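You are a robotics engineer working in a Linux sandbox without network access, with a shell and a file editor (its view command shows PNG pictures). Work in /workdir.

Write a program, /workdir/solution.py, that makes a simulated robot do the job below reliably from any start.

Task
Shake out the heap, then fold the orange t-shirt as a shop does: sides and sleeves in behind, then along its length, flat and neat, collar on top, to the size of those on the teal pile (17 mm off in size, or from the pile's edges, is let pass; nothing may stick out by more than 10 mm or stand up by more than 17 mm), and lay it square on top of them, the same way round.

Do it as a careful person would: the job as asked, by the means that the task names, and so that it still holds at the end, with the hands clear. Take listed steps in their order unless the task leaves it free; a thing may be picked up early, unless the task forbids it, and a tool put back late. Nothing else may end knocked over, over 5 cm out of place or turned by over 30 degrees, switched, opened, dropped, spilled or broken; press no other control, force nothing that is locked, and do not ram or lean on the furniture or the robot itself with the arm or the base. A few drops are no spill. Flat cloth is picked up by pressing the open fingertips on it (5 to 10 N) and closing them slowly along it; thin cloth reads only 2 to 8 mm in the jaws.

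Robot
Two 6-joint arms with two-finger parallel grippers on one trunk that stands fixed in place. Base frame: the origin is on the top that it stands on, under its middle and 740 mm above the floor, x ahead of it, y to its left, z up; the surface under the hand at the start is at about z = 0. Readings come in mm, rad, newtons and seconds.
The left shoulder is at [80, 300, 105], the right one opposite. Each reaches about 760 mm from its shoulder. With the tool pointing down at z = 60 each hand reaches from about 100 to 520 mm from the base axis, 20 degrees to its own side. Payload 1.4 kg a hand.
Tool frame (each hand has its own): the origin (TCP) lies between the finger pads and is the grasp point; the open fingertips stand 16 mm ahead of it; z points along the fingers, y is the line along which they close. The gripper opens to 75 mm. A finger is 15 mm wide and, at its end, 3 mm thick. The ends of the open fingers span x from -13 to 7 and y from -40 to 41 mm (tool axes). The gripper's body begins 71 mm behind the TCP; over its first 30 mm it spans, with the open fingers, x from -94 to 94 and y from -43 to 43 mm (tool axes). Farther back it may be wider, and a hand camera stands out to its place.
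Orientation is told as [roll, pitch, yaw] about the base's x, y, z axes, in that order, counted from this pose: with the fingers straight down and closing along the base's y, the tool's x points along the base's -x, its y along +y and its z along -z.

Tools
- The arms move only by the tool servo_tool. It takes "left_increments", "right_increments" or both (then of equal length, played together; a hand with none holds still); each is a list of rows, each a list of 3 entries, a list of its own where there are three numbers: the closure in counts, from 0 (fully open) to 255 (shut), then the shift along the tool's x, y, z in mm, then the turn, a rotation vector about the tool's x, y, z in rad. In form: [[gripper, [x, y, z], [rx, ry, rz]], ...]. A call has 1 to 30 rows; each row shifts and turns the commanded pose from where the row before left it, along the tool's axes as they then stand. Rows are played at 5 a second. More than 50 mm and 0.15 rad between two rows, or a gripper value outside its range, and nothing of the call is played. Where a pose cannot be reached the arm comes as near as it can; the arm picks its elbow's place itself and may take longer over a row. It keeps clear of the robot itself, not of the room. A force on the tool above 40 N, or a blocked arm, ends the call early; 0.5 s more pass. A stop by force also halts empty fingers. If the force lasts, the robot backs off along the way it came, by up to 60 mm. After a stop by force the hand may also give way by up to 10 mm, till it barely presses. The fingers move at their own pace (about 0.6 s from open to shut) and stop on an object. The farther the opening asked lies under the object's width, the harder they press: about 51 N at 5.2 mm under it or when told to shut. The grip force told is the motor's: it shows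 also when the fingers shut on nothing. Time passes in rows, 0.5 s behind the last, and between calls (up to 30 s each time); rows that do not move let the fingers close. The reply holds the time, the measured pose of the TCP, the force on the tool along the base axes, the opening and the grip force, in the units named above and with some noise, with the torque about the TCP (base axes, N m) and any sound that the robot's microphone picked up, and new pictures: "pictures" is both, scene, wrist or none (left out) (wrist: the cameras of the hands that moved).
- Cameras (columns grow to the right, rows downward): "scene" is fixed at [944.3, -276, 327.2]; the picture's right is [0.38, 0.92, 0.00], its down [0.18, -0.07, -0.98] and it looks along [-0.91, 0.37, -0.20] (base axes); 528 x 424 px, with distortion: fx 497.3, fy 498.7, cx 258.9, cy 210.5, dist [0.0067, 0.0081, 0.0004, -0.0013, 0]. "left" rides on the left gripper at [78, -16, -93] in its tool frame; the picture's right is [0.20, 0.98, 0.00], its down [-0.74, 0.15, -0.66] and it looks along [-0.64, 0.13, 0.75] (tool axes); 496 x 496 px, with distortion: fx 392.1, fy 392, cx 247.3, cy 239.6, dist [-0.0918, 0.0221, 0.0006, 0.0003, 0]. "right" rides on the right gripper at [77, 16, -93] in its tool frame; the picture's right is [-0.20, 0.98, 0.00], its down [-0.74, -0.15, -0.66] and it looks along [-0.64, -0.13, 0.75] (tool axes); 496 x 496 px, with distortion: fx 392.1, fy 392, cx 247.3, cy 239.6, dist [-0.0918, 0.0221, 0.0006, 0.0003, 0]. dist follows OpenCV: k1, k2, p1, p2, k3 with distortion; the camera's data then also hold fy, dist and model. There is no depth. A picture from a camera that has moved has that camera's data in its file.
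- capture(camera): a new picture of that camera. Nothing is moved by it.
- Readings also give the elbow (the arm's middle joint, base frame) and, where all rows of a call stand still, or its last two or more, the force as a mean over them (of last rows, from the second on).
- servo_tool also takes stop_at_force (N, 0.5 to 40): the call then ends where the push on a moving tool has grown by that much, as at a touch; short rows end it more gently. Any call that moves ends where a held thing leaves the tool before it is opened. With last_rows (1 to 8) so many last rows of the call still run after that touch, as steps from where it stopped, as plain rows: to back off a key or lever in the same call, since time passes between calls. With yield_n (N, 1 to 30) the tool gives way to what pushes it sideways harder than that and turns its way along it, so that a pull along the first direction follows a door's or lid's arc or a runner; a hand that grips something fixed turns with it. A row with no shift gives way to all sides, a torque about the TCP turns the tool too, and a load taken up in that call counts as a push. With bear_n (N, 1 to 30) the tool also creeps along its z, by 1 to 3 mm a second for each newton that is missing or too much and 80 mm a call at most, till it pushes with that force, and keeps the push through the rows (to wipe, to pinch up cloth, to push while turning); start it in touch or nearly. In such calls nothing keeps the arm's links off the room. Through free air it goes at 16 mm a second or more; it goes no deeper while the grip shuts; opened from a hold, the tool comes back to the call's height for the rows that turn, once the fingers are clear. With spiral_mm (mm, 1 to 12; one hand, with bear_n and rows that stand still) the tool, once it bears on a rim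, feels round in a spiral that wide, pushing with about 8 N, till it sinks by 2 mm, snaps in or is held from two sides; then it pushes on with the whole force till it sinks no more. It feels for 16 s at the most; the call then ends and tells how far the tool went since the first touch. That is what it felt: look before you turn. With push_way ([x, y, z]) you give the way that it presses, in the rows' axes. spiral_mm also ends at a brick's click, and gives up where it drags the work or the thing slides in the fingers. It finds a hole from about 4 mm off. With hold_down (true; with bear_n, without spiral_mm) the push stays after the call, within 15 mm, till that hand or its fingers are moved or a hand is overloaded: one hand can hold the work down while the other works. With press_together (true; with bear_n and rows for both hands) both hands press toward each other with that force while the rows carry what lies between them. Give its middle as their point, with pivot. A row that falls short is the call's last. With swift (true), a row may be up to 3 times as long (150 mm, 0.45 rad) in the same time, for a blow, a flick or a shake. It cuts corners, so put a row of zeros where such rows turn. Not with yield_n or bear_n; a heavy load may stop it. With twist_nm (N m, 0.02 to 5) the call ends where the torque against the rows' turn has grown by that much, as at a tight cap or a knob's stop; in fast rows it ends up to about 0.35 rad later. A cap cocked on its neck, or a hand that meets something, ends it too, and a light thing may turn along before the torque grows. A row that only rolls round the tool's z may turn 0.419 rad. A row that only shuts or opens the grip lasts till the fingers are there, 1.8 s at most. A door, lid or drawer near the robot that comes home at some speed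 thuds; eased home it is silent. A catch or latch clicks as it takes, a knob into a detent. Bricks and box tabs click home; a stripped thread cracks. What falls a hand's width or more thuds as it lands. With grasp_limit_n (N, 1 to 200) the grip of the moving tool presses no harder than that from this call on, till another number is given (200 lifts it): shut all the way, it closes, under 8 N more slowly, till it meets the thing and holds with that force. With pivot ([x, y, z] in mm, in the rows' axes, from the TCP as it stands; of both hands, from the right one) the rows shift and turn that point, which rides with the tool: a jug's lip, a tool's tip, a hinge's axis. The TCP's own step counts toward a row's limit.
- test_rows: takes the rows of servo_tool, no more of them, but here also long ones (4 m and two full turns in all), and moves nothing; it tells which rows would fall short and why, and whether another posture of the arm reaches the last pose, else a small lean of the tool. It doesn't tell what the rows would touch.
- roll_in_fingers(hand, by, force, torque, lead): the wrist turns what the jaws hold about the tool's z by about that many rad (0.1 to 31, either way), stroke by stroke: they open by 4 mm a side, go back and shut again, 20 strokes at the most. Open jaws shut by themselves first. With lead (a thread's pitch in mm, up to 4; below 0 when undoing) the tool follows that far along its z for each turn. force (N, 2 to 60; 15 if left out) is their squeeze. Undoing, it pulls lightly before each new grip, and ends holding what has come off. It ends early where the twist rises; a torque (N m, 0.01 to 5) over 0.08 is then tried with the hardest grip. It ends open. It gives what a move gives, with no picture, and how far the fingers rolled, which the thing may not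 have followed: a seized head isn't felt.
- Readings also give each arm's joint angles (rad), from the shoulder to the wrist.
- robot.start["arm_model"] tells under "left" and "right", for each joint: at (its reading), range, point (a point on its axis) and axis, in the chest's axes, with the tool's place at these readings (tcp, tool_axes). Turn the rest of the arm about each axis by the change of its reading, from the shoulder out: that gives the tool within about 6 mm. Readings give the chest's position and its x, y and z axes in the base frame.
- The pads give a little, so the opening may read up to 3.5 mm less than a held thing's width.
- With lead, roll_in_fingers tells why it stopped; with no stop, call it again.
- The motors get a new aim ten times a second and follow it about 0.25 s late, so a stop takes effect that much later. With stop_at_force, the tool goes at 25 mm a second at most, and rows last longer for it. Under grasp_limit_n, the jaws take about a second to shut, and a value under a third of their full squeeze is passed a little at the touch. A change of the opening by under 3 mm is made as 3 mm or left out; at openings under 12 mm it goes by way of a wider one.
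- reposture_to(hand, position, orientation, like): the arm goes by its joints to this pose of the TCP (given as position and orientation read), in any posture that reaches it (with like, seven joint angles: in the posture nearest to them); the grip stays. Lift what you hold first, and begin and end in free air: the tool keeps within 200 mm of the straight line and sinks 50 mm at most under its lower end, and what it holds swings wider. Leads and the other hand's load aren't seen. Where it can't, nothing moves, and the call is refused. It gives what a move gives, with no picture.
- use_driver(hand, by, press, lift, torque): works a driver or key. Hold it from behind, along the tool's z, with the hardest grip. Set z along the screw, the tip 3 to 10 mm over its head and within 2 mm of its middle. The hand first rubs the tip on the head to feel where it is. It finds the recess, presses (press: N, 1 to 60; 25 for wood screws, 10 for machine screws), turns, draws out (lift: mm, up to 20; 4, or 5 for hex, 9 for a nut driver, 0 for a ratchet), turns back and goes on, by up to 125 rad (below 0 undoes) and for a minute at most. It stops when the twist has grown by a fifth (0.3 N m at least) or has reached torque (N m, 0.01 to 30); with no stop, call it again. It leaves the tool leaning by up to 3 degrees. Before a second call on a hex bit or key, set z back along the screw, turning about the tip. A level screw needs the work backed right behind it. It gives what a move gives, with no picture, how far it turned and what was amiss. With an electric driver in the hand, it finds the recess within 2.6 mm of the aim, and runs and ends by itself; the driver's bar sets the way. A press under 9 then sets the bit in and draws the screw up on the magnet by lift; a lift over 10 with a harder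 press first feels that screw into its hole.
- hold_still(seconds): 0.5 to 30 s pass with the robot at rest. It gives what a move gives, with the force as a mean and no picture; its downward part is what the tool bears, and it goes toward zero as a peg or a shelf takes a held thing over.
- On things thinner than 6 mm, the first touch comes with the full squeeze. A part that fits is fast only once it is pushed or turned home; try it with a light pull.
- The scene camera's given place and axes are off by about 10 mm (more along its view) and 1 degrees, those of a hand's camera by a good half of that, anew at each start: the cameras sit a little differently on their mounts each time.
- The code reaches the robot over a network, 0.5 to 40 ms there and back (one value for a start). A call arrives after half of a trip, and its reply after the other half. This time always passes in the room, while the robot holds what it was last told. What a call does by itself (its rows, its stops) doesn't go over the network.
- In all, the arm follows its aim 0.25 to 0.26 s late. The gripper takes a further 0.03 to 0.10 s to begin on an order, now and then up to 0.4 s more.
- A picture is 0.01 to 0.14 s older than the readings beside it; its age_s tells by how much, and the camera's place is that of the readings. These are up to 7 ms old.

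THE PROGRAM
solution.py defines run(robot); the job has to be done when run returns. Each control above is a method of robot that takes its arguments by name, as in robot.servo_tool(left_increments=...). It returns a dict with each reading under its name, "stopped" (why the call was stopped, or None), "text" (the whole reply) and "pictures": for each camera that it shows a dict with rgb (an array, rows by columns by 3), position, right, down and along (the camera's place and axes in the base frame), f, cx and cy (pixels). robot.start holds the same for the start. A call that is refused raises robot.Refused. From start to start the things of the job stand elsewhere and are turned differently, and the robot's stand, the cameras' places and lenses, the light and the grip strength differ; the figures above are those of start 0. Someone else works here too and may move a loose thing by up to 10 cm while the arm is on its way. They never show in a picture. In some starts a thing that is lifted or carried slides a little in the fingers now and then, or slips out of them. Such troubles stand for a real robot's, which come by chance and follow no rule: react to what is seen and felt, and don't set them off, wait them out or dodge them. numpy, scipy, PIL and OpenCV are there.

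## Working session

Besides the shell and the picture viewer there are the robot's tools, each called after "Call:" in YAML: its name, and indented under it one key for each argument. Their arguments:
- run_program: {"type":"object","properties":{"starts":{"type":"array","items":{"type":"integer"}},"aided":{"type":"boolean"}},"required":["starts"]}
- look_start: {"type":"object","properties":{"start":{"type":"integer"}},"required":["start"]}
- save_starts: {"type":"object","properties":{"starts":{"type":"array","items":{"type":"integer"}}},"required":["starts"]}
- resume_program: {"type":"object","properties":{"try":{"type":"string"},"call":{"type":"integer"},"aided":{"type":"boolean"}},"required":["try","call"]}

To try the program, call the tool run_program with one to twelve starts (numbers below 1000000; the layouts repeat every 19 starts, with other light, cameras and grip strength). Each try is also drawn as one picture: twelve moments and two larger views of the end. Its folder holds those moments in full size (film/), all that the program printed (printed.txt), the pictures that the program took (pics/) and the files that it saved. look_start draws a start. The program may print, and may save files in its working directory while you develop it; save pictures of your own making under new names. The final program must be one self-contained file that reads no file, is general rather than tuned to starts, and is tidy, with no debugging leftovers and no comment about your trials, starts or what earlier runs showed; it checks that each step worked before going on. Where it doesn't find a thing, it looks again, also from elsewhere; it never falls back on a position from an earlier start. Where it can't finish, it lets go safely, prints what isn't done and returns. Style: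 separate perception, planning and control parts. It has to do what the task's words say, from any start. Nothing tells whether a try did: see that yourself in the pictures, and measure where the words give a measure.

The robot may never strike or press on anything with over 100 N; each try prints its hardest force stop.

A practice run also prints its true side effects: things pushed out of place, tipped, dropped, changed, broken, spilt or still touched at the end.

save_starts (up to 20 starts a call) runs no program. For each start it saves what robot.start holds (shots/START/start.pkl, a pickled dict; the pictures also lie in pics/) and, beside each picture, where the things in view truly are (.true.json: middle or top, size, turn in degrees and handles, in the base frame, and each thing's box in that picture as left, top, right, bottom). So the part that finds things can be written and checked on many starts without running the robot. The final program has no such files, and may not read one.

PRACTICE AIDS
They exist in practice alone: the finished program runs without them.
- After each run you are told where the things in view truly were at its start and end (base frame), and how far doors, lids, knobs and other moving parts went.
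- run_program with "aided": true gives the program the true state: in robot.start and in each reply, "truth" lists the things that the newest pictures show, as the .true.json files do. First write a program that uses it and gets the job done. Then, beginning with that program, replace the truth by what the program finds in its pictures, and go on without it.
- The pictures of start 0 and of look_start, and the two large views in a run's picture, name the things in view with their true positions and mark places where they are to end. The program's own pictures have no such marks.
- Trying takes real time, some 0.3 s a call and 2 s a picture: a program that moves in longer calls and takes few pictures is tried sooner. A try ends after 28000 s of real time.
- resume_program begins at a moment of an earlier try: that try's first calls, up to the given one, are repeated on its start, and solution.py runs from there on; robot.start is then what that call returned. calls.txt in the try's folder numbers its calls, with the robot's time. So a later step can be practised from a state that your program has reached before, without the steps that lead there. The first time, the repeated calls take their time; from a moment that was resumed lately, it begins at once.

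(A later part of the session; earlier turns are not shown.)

```bash
cd /workdir && cat src/b2_plan.py src/c_control.py src/d_survey.py src/x_dev.py
```

```text
# ---------------------------------------------------------------- planning: postures

TOOL_X, TOOL_Y, TOOL_Z = np.eye(3)


@dataclass
class Goal:
    """A place for the fingertips, and wishes: (tool axis, way it should point, weight in mm per rad)."""
    tip: np.ndarray
    wishes: list
    opening: float = 0.0
    firm: tuple = (5.0, 5.0, 5.0)


class Body:
    """An arm at given readings as a set of balls, with how the joints move them."""
    HAND = np.array([[-44, 0, -140], [-44, 0, -90], [-60, 22, -85], [-60, -22, -85], [-20, 0, -35],
                     [30, 0, -110], [78, 0, -93], [0, 0, 5]], float)
    RADII = np.array([45, 45, 65, 54, 36, 36, 40, 50, 40, 40, 40, 45, 45, 45, 45, 35, 35, 22, 15, 30, 12.0])
    MOVED = np.arange(6) < np.array([0, 0, 0, 1, 2, 2, 2, 2, 3, 3, 3, 3, 4] + [6] * 8)[:, None]
    BASE, WRIST = slice(0, 7), slice(12, None)

    def __init__(self, arm, q):
        tcp, tool, points, axes = chain = arm.chain(q)
        rotation, shift = arm.correction(arm.posture(q, chain))
        self.tip, self.tool = rotation @ (tcp + tool @ TIP) + shift, rotation @ tool
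        foot, forearm = lifted(arm.foot, 0), points[3] - points[2]
        share = np.array([[0.25], [0.5], [0.75], [1.0]])
        self.balls = np.vstack([foot + [[0, -70, 0], [0, 70, 0], [0, 0, 35]], points[1],
                                points[1] + share * (points[2] - points[1]),
                                points[2] + share * forearm + (1 - share) * 55 * unit(cross(forearm, axes[2])),
                                points[4], tcp + self.HAND @ tool.T])
        self.heights = self.balls @ rotation[2] + shift[2]
        self.motion = cross(axes, self.balls[:, None] - points) * self.MOVED[..., None]
        self.tip_motion, self.axes = cross(axes, self.tip - points), axes


class Postures:
    """Finds joint readings that meet goals and keep clear of the robot, the table and the pile."""
    POLE = np.array([[14 - 0.084 * z, 0, z, 30] for z in range(0, 560, 40)])
    ARM_GAP, BODY_GAP, TABLE_GAP, JOINT_GAP = 38.0, 18.0, 6.0, 0.1

    def __init__(self, arms):
        self.arms, self.obstacles = arms, np.zeros((0, 4))

    def terms(self, q, bodies, goals):
        """Weighted misfits and their slopes by both arms' joints; the hard ones and the soft ones."""
        hard, soft = [], []

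        def add(kind, misfit, weight, **slopes_by_hand):
            slope = np.zeros((len(misfit), 12))
            for name, block in slopes_by_hand.items():
                slope[:, 6 * HANDS.index(name):][:, :6] = block
            kind.append(weight * np.c_[misfit, slope])

        def too_near(first, radii, second, gap):
            offset = first[:, None] - second[:, :3]
            distance = np.linalg.norm(offset, axis=2)
            short = distance - radii[:, None] - second[:, 3] - gap
            i, j = np.nonzero(short < 0)
            return i, j, short[i, j], (offset[i, j] / distance[i, j, None])[:, None]

        for hand, goal in goals.items():
            body, limits = bodies[hand], self.arms[hand].limits
            add(hard, body.tip - goal.tip, np.c_[list(goal.firm)], **{hand: body.tip_motion.T})
            for axis, way, weight in goal.wishes:
                now = body.tool @ axis
                add(soft, now - way, weight, **{hand: cross(body.axes, now).T})
            over = q[hand] - np.clip(q[hand], limits[:, 0] + self.JOINT_GAP, limits[:, 1] - self.JOINT_GAP)
            add(hard, over, 1500, **{hand: np.diag(over != 0)})
            balls, radii, motion = (part[Body.WRIST] for part in (body.balls, Body.RADII, body.motion))
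            i, j, short, way = too_near(balls, radii, np.c_[body.balls, Body.RADII][Body.BASE], self.BODY_GAP)
            add(hard, short, 3, **{hand: ((motion[i] - body.motion[j]) * way).sum(2)})
            i, _, short, way = too_near(body.balls[4:], Body.RADII[4:], self.POLE, self.BODY_GAP)
            add(hard, short, 3, **{hand: (body.motion[4:][i] * way).sum(2)})
            i, _, short, way = too_near(balls[:-1], radii[:-1], self.obstacles, self.TABLE_GAP)
            add(hard, short, 3, **{hand: (motion[i] * way).sum(2)})
            short = (body.heights - Body.RADII)[Body.WRIST][:-1] - self.TABLE_GAP
            add(hard, short[short < 0], 3, **{hand: motion[:-1][short < 0, :, 2]})
        if len(bodies) == 2:
            left, right = bodies["left"], bodies["right"]
            i, j, short, way = too_near(left.balls, Body.RADII, np.c_[right.balls, Body.RADII], self.ARM_GAP)
            add(hard, short, 3, left=(left.motion[i] * way).sum(2), right=-(right.motion[j] * way).sum(2))
        return np.vstack(hard), np.vstack([np.zeros((0, 13))] + soft)

    def solve(self, goals, start, rounds=25, stay=6.0):
        """Readings near the start that meet the goals, how far they miss (about mm), and the wishes' cost.

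        Hands that have a start but no goal stand still and are kept clear of.
        """
        q = {hand: np.array(angles, float) for hand, angles in start.items()}
        free = np.repeat([hand in goals for hand in HANDS], 6)
        bodies = {hand: Body(self.arms[hand], q[hand]) for hand in q}
        best, damping = None, 400.0
        for _ in range(rounds):
            hard, soft = self.terms(q, bodies, goals)
            drift = stay * np.concatenate([q[hand] - start[hand] for hand in HANDS if hand in goals])
            cost = hard[:, 0] @ hard[:, 0] + soft[:, 0] @ soft[:, 0] + drift @ drift
            if best is None or cost < best[0]:
                settled = best is not None and best[0] - cost < 0.01 * cost + 0.02
                best, damping = (cost, q, hard, soft, drift), damping / 3
                if settled:
                    break
            else:
                damping = damping * 6 + 300
            _, q, hard, soft, drift = best
            terms = np.vstack([hard, soft])
            slope = terms[:, 1:][:, free]
            change = np.zeros(12)
            change[free] = -np.linalg.solve(slope.T @ slope + (damping + stay ** 2) * np.eye(free.sum()),
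                                            slope.T @ terms[:, 0] + stay * drift)
            change *= min(1.0, 0.35 / max(np.abs(change).max(), 1e-9))
            q = {hand: angles + change[6 * HANDS.index(hand):][:6] for hand, angles in q.items()}
            bodies = {hand: Body(self.arms[hand], q[hand]) if hand in goals else bodies[hand] for hand in q}
        _, q, hard, soft, _ = best
        return q, np.linalg.norm(hard[:, 0]) / 3, np.linalg.norm(soft[:, 0])

    def follow(self, courses, start):
        """Paths along the hands' lists of goals, with the worst miss and the worst cost on the way."""
        paths, q, miss, cost = {hand: [] for hand in courses}, start, 0.0, 0.0
        for goals in zip(*courses.values()):
            q, this_miss, this_cost = self.solve(dict(zip(courses, goals)), q)
            miss, cost = max(miss, this_miss), max(cost, this_cost)
            for hand, goal in zip(courses, goals):
                paths[hand].append((q[hand], goal.opening))
        return paths, miss, cost

    def transit(self, ends, start, lowest):
        """Paths through free air to the end readings: evenly by the joints, bent round what is in the way."""
        paths, miss, q = {hand: [] for hand in ends}, 0.0, dict(start)
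        count = int(max(np.abs(ends[hand] - start[hand]).max() for hand in ends) / 0.25) + 1
        for left in range(count, 1, -1):
            q.update({hand: q[hand] + (ends[hand] - q[hand]) / left for hand in ends})
            tips = {hand: self.arms[hand].true_pose(q[hand])[0] for hand in ends}
            goals = {hand: Goal(lifted(tip, max(tip[2], lowest)), [], firm=(0.1, 0.1, 5.0 * (tip[2] < lowest) + 0.1))
                     for hand, tip in tips.items()}
            q, this_miss, _ = self.solve(goals, q, stay=40.0)
            miss = max(miss, this_miss)
            for hand in ends:
                paths[hand].append(q[hand])
        return {hand: paths[hand] + [ends[hand]] for hand in ends}, miss


@dataclass
class Grip:
    """A pinch at an edge: where the inner finger lands, and which way from it the outer one does."""
    point: np.ndarray
    outward: np.ndarray
    opening: float = 36.0
    z: float = 2.0

    def middle(self, share_open=1.0):
        return lifted(self.point + self.outward * self.opening * share_open / 2, self.z)


@dataclass
class Waypoint:
    """Where held cloth is to be, how far it has swung about the vertical, and how the fingers should point."""
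    tip: np.ndarray
    swing: float = 0.0
    pointing: tuple = (0.0, 0.0, -1.0)


def carrying(tool, line, course):
    """Goals that take cloth along a course. The line of its fold, as it lay when gripped, stays level."""
    held = tool.T @ lifted(line, 0)
    return [Goal(w.tip, [(held, lifted(heading(bearing(line) + w.swing), 0), 40), (TOOL_Z, unit(w.pointing), 10)])
            for w in course]


def plan_grips(postures, grips, line, courses, others):
    """The best readings for these grips, from which the courses can be followed; None if there are none."""
    best = np.inf, None
    for signs in itertools.product((1, -1), repeat=len(grips)):
        goals, q = {}, dict(others)
        for (hand, grip), sign in zip(grips.items(), signs):
            arm, across = postures.arms[hand], sign * grip.outward
            roll = wrap(bearing(across) - np.pi / 2 - bearing(grip.point - arm.foot)) * arm.axes[5, 2]
            goals[hand] = Goal(grip.middle(0.5), [(TOOL_Y, lifted(across, 0), 150), (TOOL_Z, -UP, 20)])
            q[hand] = arm.seed(grip.point, roll)
        if any(abs(q[hand][5]) > 2.5 for hand in grips):
            continue
        q, miss, cost = postures.solve(goals, q, stay=1.0)
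        tools = {hand: postures.arms[hand].true_pose(q[hand])[1] for hand in grips}
        total = 10 * miss + cost + 300 * max(abs(tool[2, 1]) for tool in tools.values())
        if total < min(best[0], 200):
            _, miss, cost = postures.follow({hand: carrying(tools[hand], line, courses[hand]) for hand in grips}, q)
            total += 10 * miss + cost
            if total < best[0]:
                best = total, {hand: q[hand] for hand in grips}
    return best
# ---------------------------------------------------------------- control

def closure(opening):
    return int(np.clip(round(255 * (1 - opening / FULL_OPEN)), 0, 255))


class Driver:
    """Moves the arms along paths given in true coordinates, and keeps what they report.

    A path is a list of (joint readings, opening in mm), one for each row.
    """
    ROW_MM, ROW_RAD = 48.0, 0.145

    def __init__(self, robot):
        self.robot, self.reply = robot, robot.start
        chest = np.array(self.reply["chest position"])
        self.arms = {hand: Arm(self.reply["arm_model"][hand], chest) for hand in HANDS}
        self.postures, self.aim, self.told = Postures(self.arms), {}, {}
        self.opening = {hand: FULL_OPEN for hand in HANDS}
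        for hand in HANDS:
            self.take_up(hand)

    def joints(self, hand):
        return np.array(self.reply[hand + "_joint angles"])[Arm.JOINTS]

    def pose(self, hand):
        return self.arms[hand].true_pose(self.joints(hand))

    def aimed(self, hand):
        return self.arms[hand].true_pose(self.aim[hand])

    def width(self, hand):
        return self.reply[hand + "_gripper_width"]

    def take_up(self, hand):
        """Count the next rows from where the hand stands."""
        self.aim[hand] = self.joints(hand)
        self.told[hand] = self.arms[hand].chain(self.aim[hand])[:2]

    def rows_between(self, hand, first, second, pace=1.0):
        (p0, r0), (p1, r1) = (self.arms[hand].chain(q)[:2] for q in (first, second))
        return max(np.linalg.norm(p1 - p0) / self.ROW_MM, np.linalg.norm(turn_between(r0, r1)) / self.ROW_RAD) / pace

    def play(self, paths, pictures="none", swift=False, **options):
        """Play the hands' paths together. Returns whether they were played to the end as asked."""
        count = max(len(path) for path in paths.values())
        paths = {hand: path + path[-1:] * (count - len(path)) for hand, path in paths.items()}
        last, steps = dict(self.aim), []
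        for k in range(count):
            need = max(self.rows_between(hand, last[hand], path[k][0], 3 if swift else 1)
                       for hand, path in paths.items())
            for share in np.linspace(0, 1, 2 if need <= 1 else int(need * 1.15) + 2)[1:]:
                steps.append({hand: (last[hand] + share * (path[k][0] - last[hand]), path[k][1])
                              for hand, path in paths.items()})
            last.update({hand: path[k][0] for hand, path in paths.items()})
        if swift:
            options["swift"] = True
        for first in range(0, len(steps), 30):
            rows = {hand + "_increments": [self.row(hand, *step[hand]) for step in steps[first:first + 30]]
                    for hand in paths}
            self.reply = self.robot.servo_tool(pictures=pictures if first + 30 >= len(steps) else "none",
                                               **rows, **options)
            short = [hand for hand in paths if hand + " hand out of reach" in self.reply["text"]]
            if short or self.reply["stopped"]:
                for hand in paths if self.reply["stopped"] else short:
                    self.take_up(hand)
                return False
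        return True

    def row(self, hand, q, opening):
        (p0, r0), (p1, r1) = self.told[hand], self.arms[hand].chain(q)[:2]
        self.told[hand], self.aim[hand], self.opening[hand] = (p1, r1), q, opening
        return [closure(opening), (r0.T @ (p1 - p0)).tolist(), (r0.T @ turn_between(r0, r1)).tolist()]

    def travel(self, ends, openings=None, lowest=75.0, pictures="none"):
        """Take empty hands through free air to these readings."""
        routes, _ = self.postures.transit(ends, self.aim, lowest)
        count = len(next(iter(routes.values())))
        paths, last = {hand: [] for hand in ends}, dict(self.aim)
        for k in range(count):
            rows = int(max(self.rows_between(hand, last[hand], routes[hand][k], 2) for hand in ends)) + 1
            for hand in ends:
                opening = (openings or self.opening)[hand]
                paths[hand] += [(q, opening) for q in np.linspace(last[hand], routes[hand][k], rows + 1)[1:]]
                last[hand] = routes[hand][k]
        return self.play({hand: path + path[-1:] * (1 if pictures == "none" else 2) for hand, path in paths.items()},
                         pictures, swift=True)

    def follow(self, courses, pictures="none", **options):
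        """Take the hands along lists of goals."""
        paths, miss, _ = self.postures.follow(courses, self.aim)
        return self.play(paths, pictures, **options) and miss < 8

    def straight(self, hand, tip, rows, opening=None):
        """Goals along a straight line, with the tool as it stands."""
        start, tool = self.aimed(hand)
        wishes = [(TOOL_Y, tool[:, 1], 100), (TOOL_Z, tool[:, 2], 30)]
        return [Goal(place, wishes, self.opening[hand] if opening is None else opening)
                for place in np.linspace(start, tip, rows + 1)[1:]]

    def still(self, hand, rows=1, opening=None):
        return [(self.aim[hand], self.opening[hand] if opening is None else opening)] * rows


class Eyes:
    """Aims the hand cameras and takes views."""
    WRISTS = {1: (1.45, 1.2, 1.9), -1: (1.45, 1.94, -1.9)}     # rolled either way, the camera looks down
    FREE_RAY = np.array([0.0, -0.25, 1.0])                      # the middle of what the fingers leave free
    PARK = np.array([-0.45, -0.15, 1.6, 1.4, 1.57, 0.0])

    def __init__(self, driver):
        self.driver, self.mount, self.fingers = driver, {}, {}
        for hand in HANDS:
            place, axes = View(driver.reply["pictures"][hand]).given
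            tcp, tool = driver.told[hand]
            self.mount[hand] = tool.T @ (place - tcp) - TIP, tool.T @ axes

    def posture_for(self, hand, target, roll, height=410.0):
        """Joint readings from which the hand's camera looks down on the target."""
        arm = self.driver.arms[hand]
        place, axes = self.mount[hand]

        def misfit(q):
            tip, tool = arm.true_pose(np.r_[q, self.WRISTS[roll]])
            eye, ray = tip + tool @ place, tool @ axes @ self.FREE_RAY
            hit = eye[:2] - ray[:2] * eye[2] / min(ray[2], -0.2)
            return np.r_[hit - target, 2 * (eye[2] - height), 3000 * min(0.0, q[1] + 0.42), 3000 * max(0.0, q[1] - 0.45)]

        q = np.array([bearing(target - arm.foot) * arm.axes[0, 2] - 0.35 * roll, -0.2, 1.5])
        for _ in range(12):
            residual, jacobian = slopes(misfit, q)
            q = q - np.clip(np.linalg.lstsq(jacobian, residual, rcond=None)[0], -0.25, 0.25)
        return np.r_[q, self.WRISTS[roll]]

    def park(self, *hands):
        self.driver.travel({hand: self.PARK for hand in hands}, dict.fromkeys(hands, FULL_OPEN))

    def look_from(self, postures):
        """Move the given hands to these joint readings and take their cameras' views."""
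        driver = self.driver
        if not driver.travel(postures, dict.fromkeys(postures, FULL_OPEN), pictures="wrist"):
            driver.play({hand: driver.still(hand, 2, FULL_OPEN) for hand in postures}, "wrist")
        return [self.view(hand) for hand in postures]

    def view(self, hand):
        driver = self.driver
        view = View(driver.reply["pictures"][hand], driver.arms[hand], driver.joints(hand))
        if hand in self.fingers:
            view.labels[self.fingers[hand]] = HIDDEN
        for other in HANDS:
            tcp, _, points, _ = driver.arms[other].chain(driver.joints(other))
            foot = lifted(points[0], 0)
            view.hide_links([foot, *points[1:3]] if other == hand else [foot, *points[1:], tcp])
        return view

    def look_at(self, hand, target, roll=None, height=410.0):
        if roll is None:
            roll = 1 if self.driver.aim[hand][5] > 0 else -1
        return self.look_from({hand: self.posture_for(hand, np.asarray(target), roll, height)})[0]


def survey(driver, eyes):
    """Look over the table, find the flat shirt, and calibrate both arms on it."""
    arms, views = driver.arms, []
    eyes.park(*HANDS)
    for swing in (-0.9, -0.35, 0.1):
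        views += eyes.look_from({hand: np.r_[swing, -0.2, 1.45, Eyes.WRISTS[1]] for hand in HANDS})
    for hand, other in (HANDS, HANDS[::-1]):
        driver.travel({other: np.r_[-0.6, -0.2, 1.45, Eyes.WRISTS[1]]})
        views += eyes.look_from({hand: np.r_[0.6, -0.2, 1.45, Eyes.WRISTS[1]]})
    shirt, agreement = match_pattern(whole_table(views, CLOTH_Z))
    if shirt is None:
        raise Trouble("no orange shirt was found")
    corners = shirt.world([[410, 140], [410, -140], [120, 190], [120, -190]])
    for hand, other in (HANDS[::-1], HANDS):
        arm = arms[hand]
        eyes.park(other)
        reach = np.linalg.norm(corners - arm.foot, axis=1)
        for roll in (1, -1):
            for k in np.argsort(reach * -roll):
                if 230 < reach[k] < 700:
                    views.append(eyes.look_at(hand, corners[k], roll))
        for k in np.argsort(np.abs(reach - 440))[:2]:
            out = unit(corners[k] - arm.foot)
            tip = arm.foot + out * np.clip(reach[k] - 20, 260, 500)
            goal = Goal(lifted(tip, 130), [(TOOL_Y, cross(UP, lifted(out, 0)), 50), (TOOL_Z, unit(lifted(0.42 * out, -1)), 50)])
            q, miss, _ = driver.postures.solve({hand: goal}, {hand: arm.seed(tip, 0.0)}, stay=1.0)
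            if miss < 2 and reach[k] < 640:
                views += eyes.look_from(q)
    eyes.park(*HANDS)
    tips = {}
    for hand in HANDS:
        own = [view for view in views if view.arm is arms[hand]]
        mask, tips[hand] = find_fingers(own)
        eyes.fingers[hand] = grown(mask, 3)
        for view in own:
            view.labels[eyes.fingers[hand]] = HIDDEN
    shirt, misfit = calibrate(arms, views, tips, shirt)
    return shirt, misfit, agreement, views


import pickle, time, os, sys
np.set_printoptions(precision=1, suppress=True, linewidth=200)
T0 = time.time()
LOG = open('log.txt', 'w')
def say(*a):
    print(*a, file=LOG, flush=True)
def things(reply, name='orange'):
    t = reply.get('truth') or []
    t = t['things'] if isinstance(t, dict) else t
    return [x for x in t if name in x['name']]
_play = Driver.play
NCALL = [0]
def play(self, paths, *a, **k):
    ok = _play(self, paths, *a, **k)
    r = self.reply
    for h in paths:
        p, R = self.pose(h); c, _ = self.aimed(h)
        say(f"  [{NCALL[0]}] {sys._getframe(1).f_code.co_name + '<' + sys._getframe(2).f_code.co_name:18s} t={r['clock']:.1f} real={time.time()-T0:.0f} {h[0]} aim{c} off{p-c} z{np.round(R[:,2]*100).astype(int)} F{np.array(r[h+'_wrist_force'])} w={r[h+'_gripper_width']}", '' if ok else 'FAIL %s %s' % (r['stopped'], [x for x in r['text'].split('\n') if 'reach' in x]))
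    return ok
Driver.play = play
class Counted:
    def __init__(s, r): s.r = r; s.start = r.start; s.Refused = r.Refused
    def __getattr__(s, n):
        def f(*a, **k):
            NCALL[0] += 1
            return getattr(s.r, n)(*a, **k)
        return f
def tell(d, frame, tag):
    for x in things(d.reply):
        say(tag, 'own', np.c_[frame.local(np.array(x['own_corners'])), np.array(x['own_corners'])[:, 2]].round().astype(int).tolist(), 'neck', frame.local(x['neck']).round(), 'top', x['top_z'], 'open', x['lies_open'], {k: v for k, v in x.items() if k not in ('own_corners', 'neck', 'top_z', 'lies_open', 'corners', 'centre', 'name', 'box')})
def draw(views, frame, name, z=8, ur=(-60, 500), vr=(-300, 300)):
    t = TopView(views, frame, ur, vr, z, 1.0); im = t.rgb.copy()
    for v in (-94.5, 94.5): im[::6, int(v - vr[0])] = (0, 0, 255)
    for u in (0, 217, 434):
        if ur[0] < u < ur[1]: im[int(u - ur[0]), ::6] = (0, 0, 255)
    cv2.imwrite(name + '.png', im[..., ::-1])
import re
START = int(re.findall(r'start(\d+)', os.getcwd())[-1]) if 'start' in os.getcwd() else -1
def setup(robot):
    f = f'/workdir/cache/{START}.pkl'
    r = Counted(robot)
    if os.path.exists(f):
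        s, e, sh, fingers = pickle.load(open(f, 'rb'))
        now = robot.start; r.start = s
        d = Driver(r); eyes = Eyes(d); d.reply = now; eyes.fingers = fingers
        for h in HANDS: d.arms[h].errors = e[h]; d.take_up(h); d.opening[h] = 75. if d.width(h) > 20 else 0.
        shirt = Frame(*sh)
        if now['clock'] == 0: eyes.park(*HANDS)
    else:
        d = Driver(r); eyes = Eyes(d)
        shirt, misfit, agree, views = survey(d, eyes)
        pickle.dump((robot.start, {h: d.arms[h].errors for h in HANDS}, (shirt.origin, shirt.angle), eyes.fingers), open(f, 'wb'))
    return d, eyes, shirt
def snap(d, name, *cams):
    for c in cams:
        cv2.imwrite(f'{name}_{c}.png', d.robot.capture(camera=c)['pictures'][c]['rgb'][..., ::-1])
def overview(d, eyes, shirt, name, z=8):
    V = []
    for h, pts in (('left', [(110, 90), (340, 90)]), ('right', [(110, -90), (340, -90)])):
        for p in pts: V.append(eyes.look_at(h, shirt.world(p), 1))
        eyes.park(h)
    draw(V, shirt, name, z); tell(d, shirt, name)
    return V
```

```bash
cd /workdir && cat dev/prim2.py dev/prim3.py dev/prim6.py
```

```text
LINE = 94.5
def hover(d, eyes, h, g, q, z=55):
    tool = d.arms[h].true_pose(q[h])[1]
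    wishes = [(TOOL_Y, unit(tool[:, 1] * [1, 1, 0]), 200), (TOOL_Z, tool[:, 2], 30)]
    above, _, _ = d.postures.solve({h: Goal(g.middle() + z * UP, wishes)}, {**d.aim, **q})
    return eyes.look_from({h: above[h]})[0]
def pinch(d, grips, q, force=7., rows=6, lead=8.):
    P = d.postures
    tools = {h: d.arms[h].true_pose(q[h])[1] for h in grips}
    wishes = {h: [(TOOL_Y, unit(tools[h][:, 1] * [1, 1, 0]), 200), (TOOL_Z, tools[h][:, 2], 30)] for h in grips}
    ok = d.follow({h: [Goal(g.middle() + z * UP, wishes[h], g.opening) for z in (50, 35, 14)] for h, g in grips.items()})
    fix = {h: 0.7 * (g.middle() - d.pose(h)[0]) * [1, 1, 0] for h, g in grips.items()}
    shares = np.r_[1, np.linspace(1, 0, rows + 1)[1:], 0]
    paths, miss, _ = P.follow({h: [Goal(g.middle(s) + fix[h] - lifted(g.outward * lead * (s < 1), 0), wishes[h], g.opening * s) for s in shares] for h, g in grips.items()}, d.aim)
    press = {h: [(d.arms[h].pressing(x, force), w) for x, w in paths[h]] for h in grips}
    ok &= d.play({h: paths[h][:1] + press[h][:1] * 2 for h in grips}, 'wrist')
    landed = {}
    for h, g in grips.items():
        tip, tool = d.pose(h)
        landed[h] = tip[:2] - g.outward * d.width(h) / 2
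        e = landed[h] - g.point
        say('   landed', h, 'out', round(e @ g.outward, 1), 'side', round(cross(lifted(g.outward, 0), lifted(e, 0))[2], 1), 'tipz', round(tip[2], 1), 'level', round(tool[2, 1], 3))
    ok &= d.play({h: press[h][1:] for h in grips}, 'wrist')
    shift = {h: d.pose(h)[0][:2] - landed[h] for h in grips}
    say('   shift', shift, 'miss', miss, ok, [d.width(h) for h in grips])
    return landed, shift
def arc(start, end, H, swing, toward, lean, k, z0=4, z1=14, bulge=np.zeros(2)):
    out = []
    for s in np.linspace(0, 1, k + 1)[1:]:
        t = np.pi * s; a = (1 - np.cos(t)) / 2
        out.append(Waypoint(lifted(start + a * (end - start) + bulge * np.sin(t), z0 + (z1 - z0) * s + H * np.sin(t)), swing * a, lifted(np.tan(lean * s) * toward, -1)))
    return out
def carrying(tool, line, course):
    held = tool.T @ lifted(line, 0)
    return [Goal(w.tip, [(held, lifted(heading(bearing(line) + w.swing), 0), 40), (TOOL_Z, unit(w.pointing), 20)]) for w in course]
def fold_part(d, eyes, shirt, sg, h, name, g, n, anchor, radius, span=36, H=45, lean=.7, du=0., dv=0., bulge=0., back=(30, 15), look=True, z1=14):
    m = np.array([1, sg]); g, n, anchor = np.array(g, float) * m, unit(n) * m, np.array(anchor, float) * m
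    part = shirt
    if look:
        V = [eyes.look_at(h, shirt.world(anchor - [0, 30 * sg]), 1)]
        part, agree = find_part(V, shirt, anchor, radius, 70, .7); draw(V, shirt, name + '_before')
        say(name, 'part', shirt.local(part.world(anchor)) - anchor, round(part.angle - shirt.angle, 2), round(agree, 2))
    line = n if abs(n[0]) > abs(n[1]) else np.array([n[1], -n[0]])
    def plan(part, uv, start, k):
        end = shirt.world([uv[0] + du, sg * (2 * LINE + 10 + dv) - uv[1]])
        swing = wrap(bearing((line * [1, -1]) @ shirt.axes) - bearing(line @ part.axes))
        return arc(start, end, H, swing, sg * ((n * [-1, 1] * sg if abs(n[1]) > .7 else [0, 1]) @ shirt.axes), lean, k, z1=z1, bulge=bulge * shirt.axes[0])
    def grip(part):
        G = Grip(part.world(g), n @ part.axes, span)
        cost, q = plan_grips(d.postures, {h: G}, line @ part.axes, {h: plan(part, g, G.point, 5)}, d.aim)
        say(name, 'plan cost', cost)
        if q is None: raise Trouble('no plan')
        return G, q
    G, q = grip(part)
    v = hover(d, eyes, h, G, q)
    near, agree = find_part([v], part, anchor, radius, 14, .12, cell=1.0)
    say(name, 'near', part.local(near.world(anchor)) - anchor, round(near.angle - part.angle, 2), round(agree, 2))
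    if agree > .2:
        part = near; G = Grip(part.world(g), n @ part.axes, span)
    landed, shift = pinch(d, {h: G}, q); tell(d, shirt, name + ' pinched'); w = d.width(h)
    course = plan(part, part.local(landed[h]), d.pose(h)[0][:2], 14)
    C = carrying(d.pose(h)[1], line @ part.axes, course)
    d.follow({h: C[:7]}, 'wrist'); tell(d, shirt, name + ' top')
    d.follow({h: C[7:]}, 'wrist'); tell(d, shirt, name + ' over'); w = (w, d.width(h))
    d.play({h: d.still(h, 2, 26)})
    away = -unit(np.array(course[-1].pointing)[:2]) if lean else -sg * shirt.axes[1]
    p = d.aimed(h)[0] + lifted(back[0] * away, back[1])
    d.follow({h: d.straight(h, p, 3) + d.straight(h, p + 45 * UP, 1)}, 'wrist'); tell(d, shirt, name + ' left')
    return w
def label(name, txt):
    im = cv2.imread(name + '.png')
    for k, t in enumerate(txt.split('|')): cv2.putText(im, t, (5, 500 + 25 * k), 0, 0.7, (255, 0, 0), 2)
    cv2.imwrite(name + '.png', im)
def widths(V, frame, z=8, us=(20, 60, 120, 200, 280, 350, 420)):
    t = TopView(V, frame, (-60, 500), (-300, 300), z, 2.0); b = t.blob(ORANGE)
    return [(int(t.v[b[int((u + 60) / 2)]].min()), int(t.v[b[int((u + 60) / 2)]].max())) if b[int((u + 60) / 2)].any() else None for u in us]
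def stand(d, h, p, across, z, opening):
    g = Grip(np.array(p) - across * opening / 4, across, opening, z)
    cost, q = plan_grips(d.postures, {h: g}, across, {h: [Waypoint(g.middle(.5))]}, d.aim)
    tool = d.arms[h].true_pose(q[h])[1]
    return q, [(TOOL_Y, unit(tool[:, 1] * [1, 1, 0]), 200), (TOOL_Z, tool[:, 2], 30)]
def pat(d, h, points, across, force=8., opening=40., z=6, high=50):
    q, wishes = stand(d, h, points[0], across, z, opening)
    a, _, _ = d.postures.solve({h: Goal(lifted(points[0], high + 20), wishes)}, {**d.aim, **q})
    d.travel({h: a[h]}, {h: opening})
    for p in points:
        paths, _, _ = d.postures.follow({h: [Goal(lifted(p, k), wishes, opening) for k in (high, z + 15, z)]}, d.aim)
        P = paths[h]
        d.play({h: P + [(d.arms[h].pressing(P[-1][0], force), opening)] * 2})
        d.play({h: P[::-1][1:]})
def slide(d, h, a, b, across, force=4., opening=70., z=8, swing=0., n=10):
    q, wishes = stand(d, h, a, across, z, opening)
    top, _, _ = d.postures.solve({h: Goal(lifted(a, z + 70), wishes)}, {**d.aim, **q})
    d.travel({h: top[h]}, {h: opening})
    d.follow({h: [Goal(lifted(a, z + k), wishes, opening) for k in (45, 20)]})
    G = [Goal(lifted(a + t * (b - a), z), [(TOOL_Y, turn(UP * swing * t) @ wishes[0][1], 200), wishes[1]], opening) for t in np.r_[0, 0, np.linspace(0, 1, n + 1), 1]]
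    paths, _, _ = d.postures.follow({h: G}, d.aim)
    d.play({h: [(d.arms[h].pressing(x, force), w) for x, w in paths[h]]}, 'both')
    d.follow({h: d.straight(h, d.pose(h)[0] + 70 * UP, 3)}, 'both')
def status(d, f, tag):
    x = things(d.robot.capture(camera='scene'))[0]
    say(tag, 'top', x['top_z'], 'mean', x['centre'][2], 'centre', f.local(x['centre']).round(), 'neck', f.local(x['neck']).round(), 'own', np.c_[f.local(np.array(x['own_corners'])), np.array(x['own_corners'])[:, 2]].round().astype(int).tolist())
def measure(V, frame, z=10):
    t = TopView(V, frame, (-100, 520), (-250, 250), z, 2.0); b = t.blob(ORANGE)
    rows = np.nonzero(b.sum(1) > 25)[0]; rows = rows[len(rows) // 8: -len(rows) // 8]
    mid = np.array([t.v[b[r]][[0, -1]].mean() for r in rows]); k, c = np.polyfit(t.u[rows], mid, 1)
    f = Frame(frame.world([0, c]), frame.angle + np.arctan(k)); p = f.local(frame.world(t.uv[b]))
    u0, u1 = np.percentile(p[:, 0], [.1, 99.5]); w = np.median(b[rows].sum(1)) * 2
    return Frame(f.world([u0, 0]), f.angle), u1 - u0, w
def pile_truth(d):
    x = max(things(d.robot.capture(camera='scene'), 'teal') or things(d.robot.start, 'teal'), key=lambda x: x['centre'][2])
    a = np.radians(x['yaw'] - 90)
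    return Frame(np.array(x['centre'][:2]) - 114.5 * heading(a), a)
def grab(d, eyes, grips, line, courses, force=7.):
    cost, q = plan_grips(d.postures, grips, line, courses, d.aim); say('plan cost', cost)
    if q is None: raise Trouble('no plan')
    above = {}
    for h, g in grips.items():
        tool = d.arms[h].true_pose(q[h])[1]
        above[h] = Goal(g.middle() + 65 * UP, [(TOOL_Y, unit(tool[:, 1] * [1, 1, 0]), 200), (TOOL_Z, tool[:, 2], 30)])
    a, _, _ = d.postures.solve(above, {**d.aim, **q})
    d.travel({h: a[h] for h in grips}, {h: g.opening for h, g in grips.items()})
    return pinch(d, grips, q, force)
def hem_up(d, eyes, f, L, jobs, H=130, lean=.5):
    grips = {h: Grip(f.world([L - 7 - 38, v]), f.axes[0], 38, 4) for h, v in jobs.items()}
    def course(h, uv, start, k): return arc(start, f.world([2 * 229 - 15 - uv[0], uv[1]]), H, 0, f.axes[0], lean, k, z0=6, z1=30)
    landed, shift = grab(d, eyes, grips, f.axes[1], {h: course(h, f.local(g.point), g.point, 5) for h, g in grips.items()})
    tell(d, f, 'hem pinched')
    C = {h: carrying(d.pose(h)[1], f.axes[1], course(h, f.local(landed[h]), d.pose(h)[0][:2], 20)) for h in jobs}
    d.follow({h: c[:10] for h, c in C.items()}, 'both'); tell(d, f, 'hem top')
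    d.follow({h: c[10:] for h, c in C.items()}, 'both'); tell(d, f, 'hem over')
    d.play({h: d.still(h, 2, 28) for h in jobs})
    d.follow({h: d.straight(h, d.aimed(h)[0] + lifted(-25 * f.axes[0], 20), 3) + d.straight(h, d.aimed(h)[0] + lifted(-25 * f.axes[0], 70), 1) for h in jobs}, 'both')
    eyes.park(*jobs)
def free_posture(d, h, tip):
    arm = d.arms[h]; out = unit(tip[:2] - arm.foot)
    wishes = [(TOOL_Y, cross(UP, lifted(out, 0)), 60), (TOOL_Z, -UP, 20)]
    q, miss, cost = d.postures.solve({h: Goal(tip, wishes)}, {**d.aim, h: arm.seed(tip, 0.)}, stay=1.)
    return q[h], 10 * miss + cost
def pat2(d, eyes, points, z=3., high=45., force=6., opening=20., hands=HANDS):
    costs = {h: sum(min(free_posture(d, h, lifted(p, z))[1], 100) for p in points) for h in hands}
    h = min(costs, key=costs.get); path = []
    for p in points:
        low, cost = free_posture(d, h, lifted(p, z))
        if cost > 40: say('   skip pat', p, cost); continue
        tool = d.arms[h].true_pose(low)[1]; wishes = [(TOOL_Y, tool[:, 1], 60), (TOOL_Z, tool[:, 2], 20)]
        mid, top = (d.postures.solve({h: Goal(lifted(p, z + k), wishes)}, {h: low})[0][h] for k in (high * .45, high))
        press = d.arms[h].pressing(low, force)
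        path += [(q, opening) for q in (top, top, mid, press, press, mid, top)]
    d.travel({h: path[0][0]}, {h: opening}, lowest=z + high + 25)
    d.play({h: path})
    return h
def fold_side(d, eyes, shirt, sg, h, name, at=.35, span=24, margin=4, H=50, lean=.7, du=-12., bulge=30., line_v=LINE, z1=14, back=(45, 5), wide=40):
    m = np.array([1, sg]); n = unit([.54, .84]) * m; anchor = np.array([125., 225]) * m
    g = (np.array([97, 261.]) + at * np.array([89, -57.])) * m - (span + margin) * n
    line = np.array([n[1], -n[0]])
    def plan(part, body, uv, start, k):
        v = sg * (2 * line_v + 10) - uv[1]
        swing = wrap(bearing((line * [1, -1]) @ body.axes) - bearing(line @ part.axes))
        return arc(start, body.world([uv[0] + du, v]), H, swing, (n * [-1, 1]) @ body.axes, lean, k, z1=z1, bulge=bulge * body.axes[0])
    G = Grip(shirt.world(g), n @ shirt.axes, span)
    cost, q = plan_grips(d.postures, {h: G}, line @ shirt.axes, {h: plan(shirt, shirt, g, G.point, 5)}, d.aim)
    say(name, 'plan cost', cost)
    if q is None: raise Trouble('no plan')
    part, agree = find_part([hover(d, eyes, h, G, q)], shirt, anchor, 75, 24, .2, cell=1.0)
    say(name, 'near', shirt.local(part.world(anchor)) - anchor, round(part.angle - shirt.angle, 2), round(agree, 2))
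    G = Grip(part.world(g), n @ part.axes, span)
    landed, shift = pinch(d, {h: G}, q); w = d.width(h)
    course = plan(part, Frame(shirt.origin + shift[h], shirt.angle), part.local(landed[h]), d.pose(h)[0][:2], 16)
    d.follow({h: carrying(d.pose(h)[1], line @ part.axes, course)}, 'wrist'); w = (w, d.width(h))
    let_go(d, [h], -(n * [-1, 1]) @ shirt.axes, wide, back)
    return w
def let_go(d, hs, way, wide, back):
    d.play({h: d.still(h, 2, wide) for h in hs})
    p = {h: d.aimed(h)[0] + lifted(back[0] * way, back[1]) for h in hs}
    d.follow({h: d.straight(h, p[h], 4) + d.straight(h, p[h] + 50 * UP, 1) for h in hs})
def hem_up(d, eyes, f, L, jobs, H=130, lean=.5, span=26, drag=45, to=-5., wide=40, back=(40, 5)):
    grips = {h: Grip(f.world([L - 5 - span, v]), f.axes[0], span, 3) for h, v in jobs.items()}
    def course(h, uv, start, k):
        out = start + drag * f.axes[0]
        return [Waypoint(lifted(start + t * drag * f.axes[0], 6 + 10 * t)) for t in np.linspace(0, 1, k // 5 + 1)[1:]] + arc(out, f.world([to + drag + L - uv[0], uv[1]]), H, 0, f.axes[0], lean, k, z0=16, z1=28)
    landed, shift = grab(d, eyes, grips, f.axes[1], {h: course(h, f.local(g.point), g.point, 5) for h, g in grips.items()})
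    C = {h: carrying(d.pose(h)[1], f.axes[1], course(h, f.local(landed[h]), d.pose(h)[0][:2], 20)) for h in jobs}
    d.follow({h: c[:14] for h, c in C.items()}, 'both'); tell(d, f, 'hem top')
    d.follow({h: c[14:] for h, c in C.items()}, 'both'); tell(d, f, 'hem over')
    let_go(d, list(jobs), -f.axes[0], wide, back)
    eyes.park(*jobs)
def transfer(d, eyes, f, L, pile, h='left', span=32, margin=-4, H=272, us=-35., ue=212., dip=15., power=1.5, back=(40, 5), lean=.5, hang=215.):
    arm = d.arms[h]
    g = Grip(f.world([L - margin - span, 0]), f.axes[0], span, 4)
    def course(start, k, sw):
        a = f.world([L - 70, 0]) - arm.foot; b = pile.world([us, 0]) - arm.foot
        ra, rb, ta, tb = np.linalg.norm(a), np.linalg.norm(b), bearing(a), bearing(b)
        out = [Waypoint(np.r_[start + (a + arm.foot - start) * t, 6 + (H - 6) * t]) for t in np.linspace(0, 1, k + 1)[1:]]
        out += [Waypoint(lifted(arm.foot + (ra + t * (rb - ra)) * heading(ta + t * (tb - ta)), H), sw * t) for t in np.linspace(0, 1, 2 * k + 1)[1:]]
        z0 = 42 + hang - dip
        out += [Waypoint(lifted(pile.world([us, 0]), H + t * (z0 - H)), sw) for t in np.linspace(0, 1, k // 3 + 1)[1:]]
        for t in np.linspace(0, np.pi / 2, 5 * k // 3 + 1)[1:]:
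            s, c = np.sin(t), np.cos(t); r = (s ** power + abs(c) ** power) ** (-1 / power)
            out.append(Waypoint(lifted(pile.world([us + (ue - us) * s * r, 0]), 56 + (z0 - 56) * c * r), sw, lifted(-lean * s * pile.axes[0], -1)))
        return out
    sw = wrap(pile.angle - f.angle) + np.pi
    grab(d, eyes, {h: g}, f.axes[1], {h: course(g.point, 3, sw)}, 8); tell(d, f, 'fold pinched')
    C = carrying(d.pose(h)[1], f.axes[1], course(d.pose(h)[0][:2], 12, sw))
    for a, b in ((0, 12), (12, 36), (36, 40), (40, 46), (46, 52), (52, 60)):
        d.follow({h: C[a:b]}, 'both'); tell(d, pile, 'carry%d tip %s' % (b, np.r_[pile.local(d.pose(h)[0]), d.pose(h)[0][2]].round()))
        say('      neck z', [x['neck'][2] for x in things(d.reply)])
    let_go(d, [h], pile.axes[0], 45, back)
def shift_pile(d, eyes, pile, move):
    c = pile.world([114, 0]); slide(d, 'left', c, c + move, pile.axes[1], z=42)
    eyes.look_at('left', c + move, 1)
    x = things(d.reply, 'teal'); say('pile', [(k['centre'], k['yaw']) for k in x], 'wanted', c + move)
    x = max(x, key=lambda x: x['centre'][2]); a = np.radians(x['yaw'] - 90)
    return Frame(np.array(x['centre'][:2]) - 114.5 * heading(a), a)
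```

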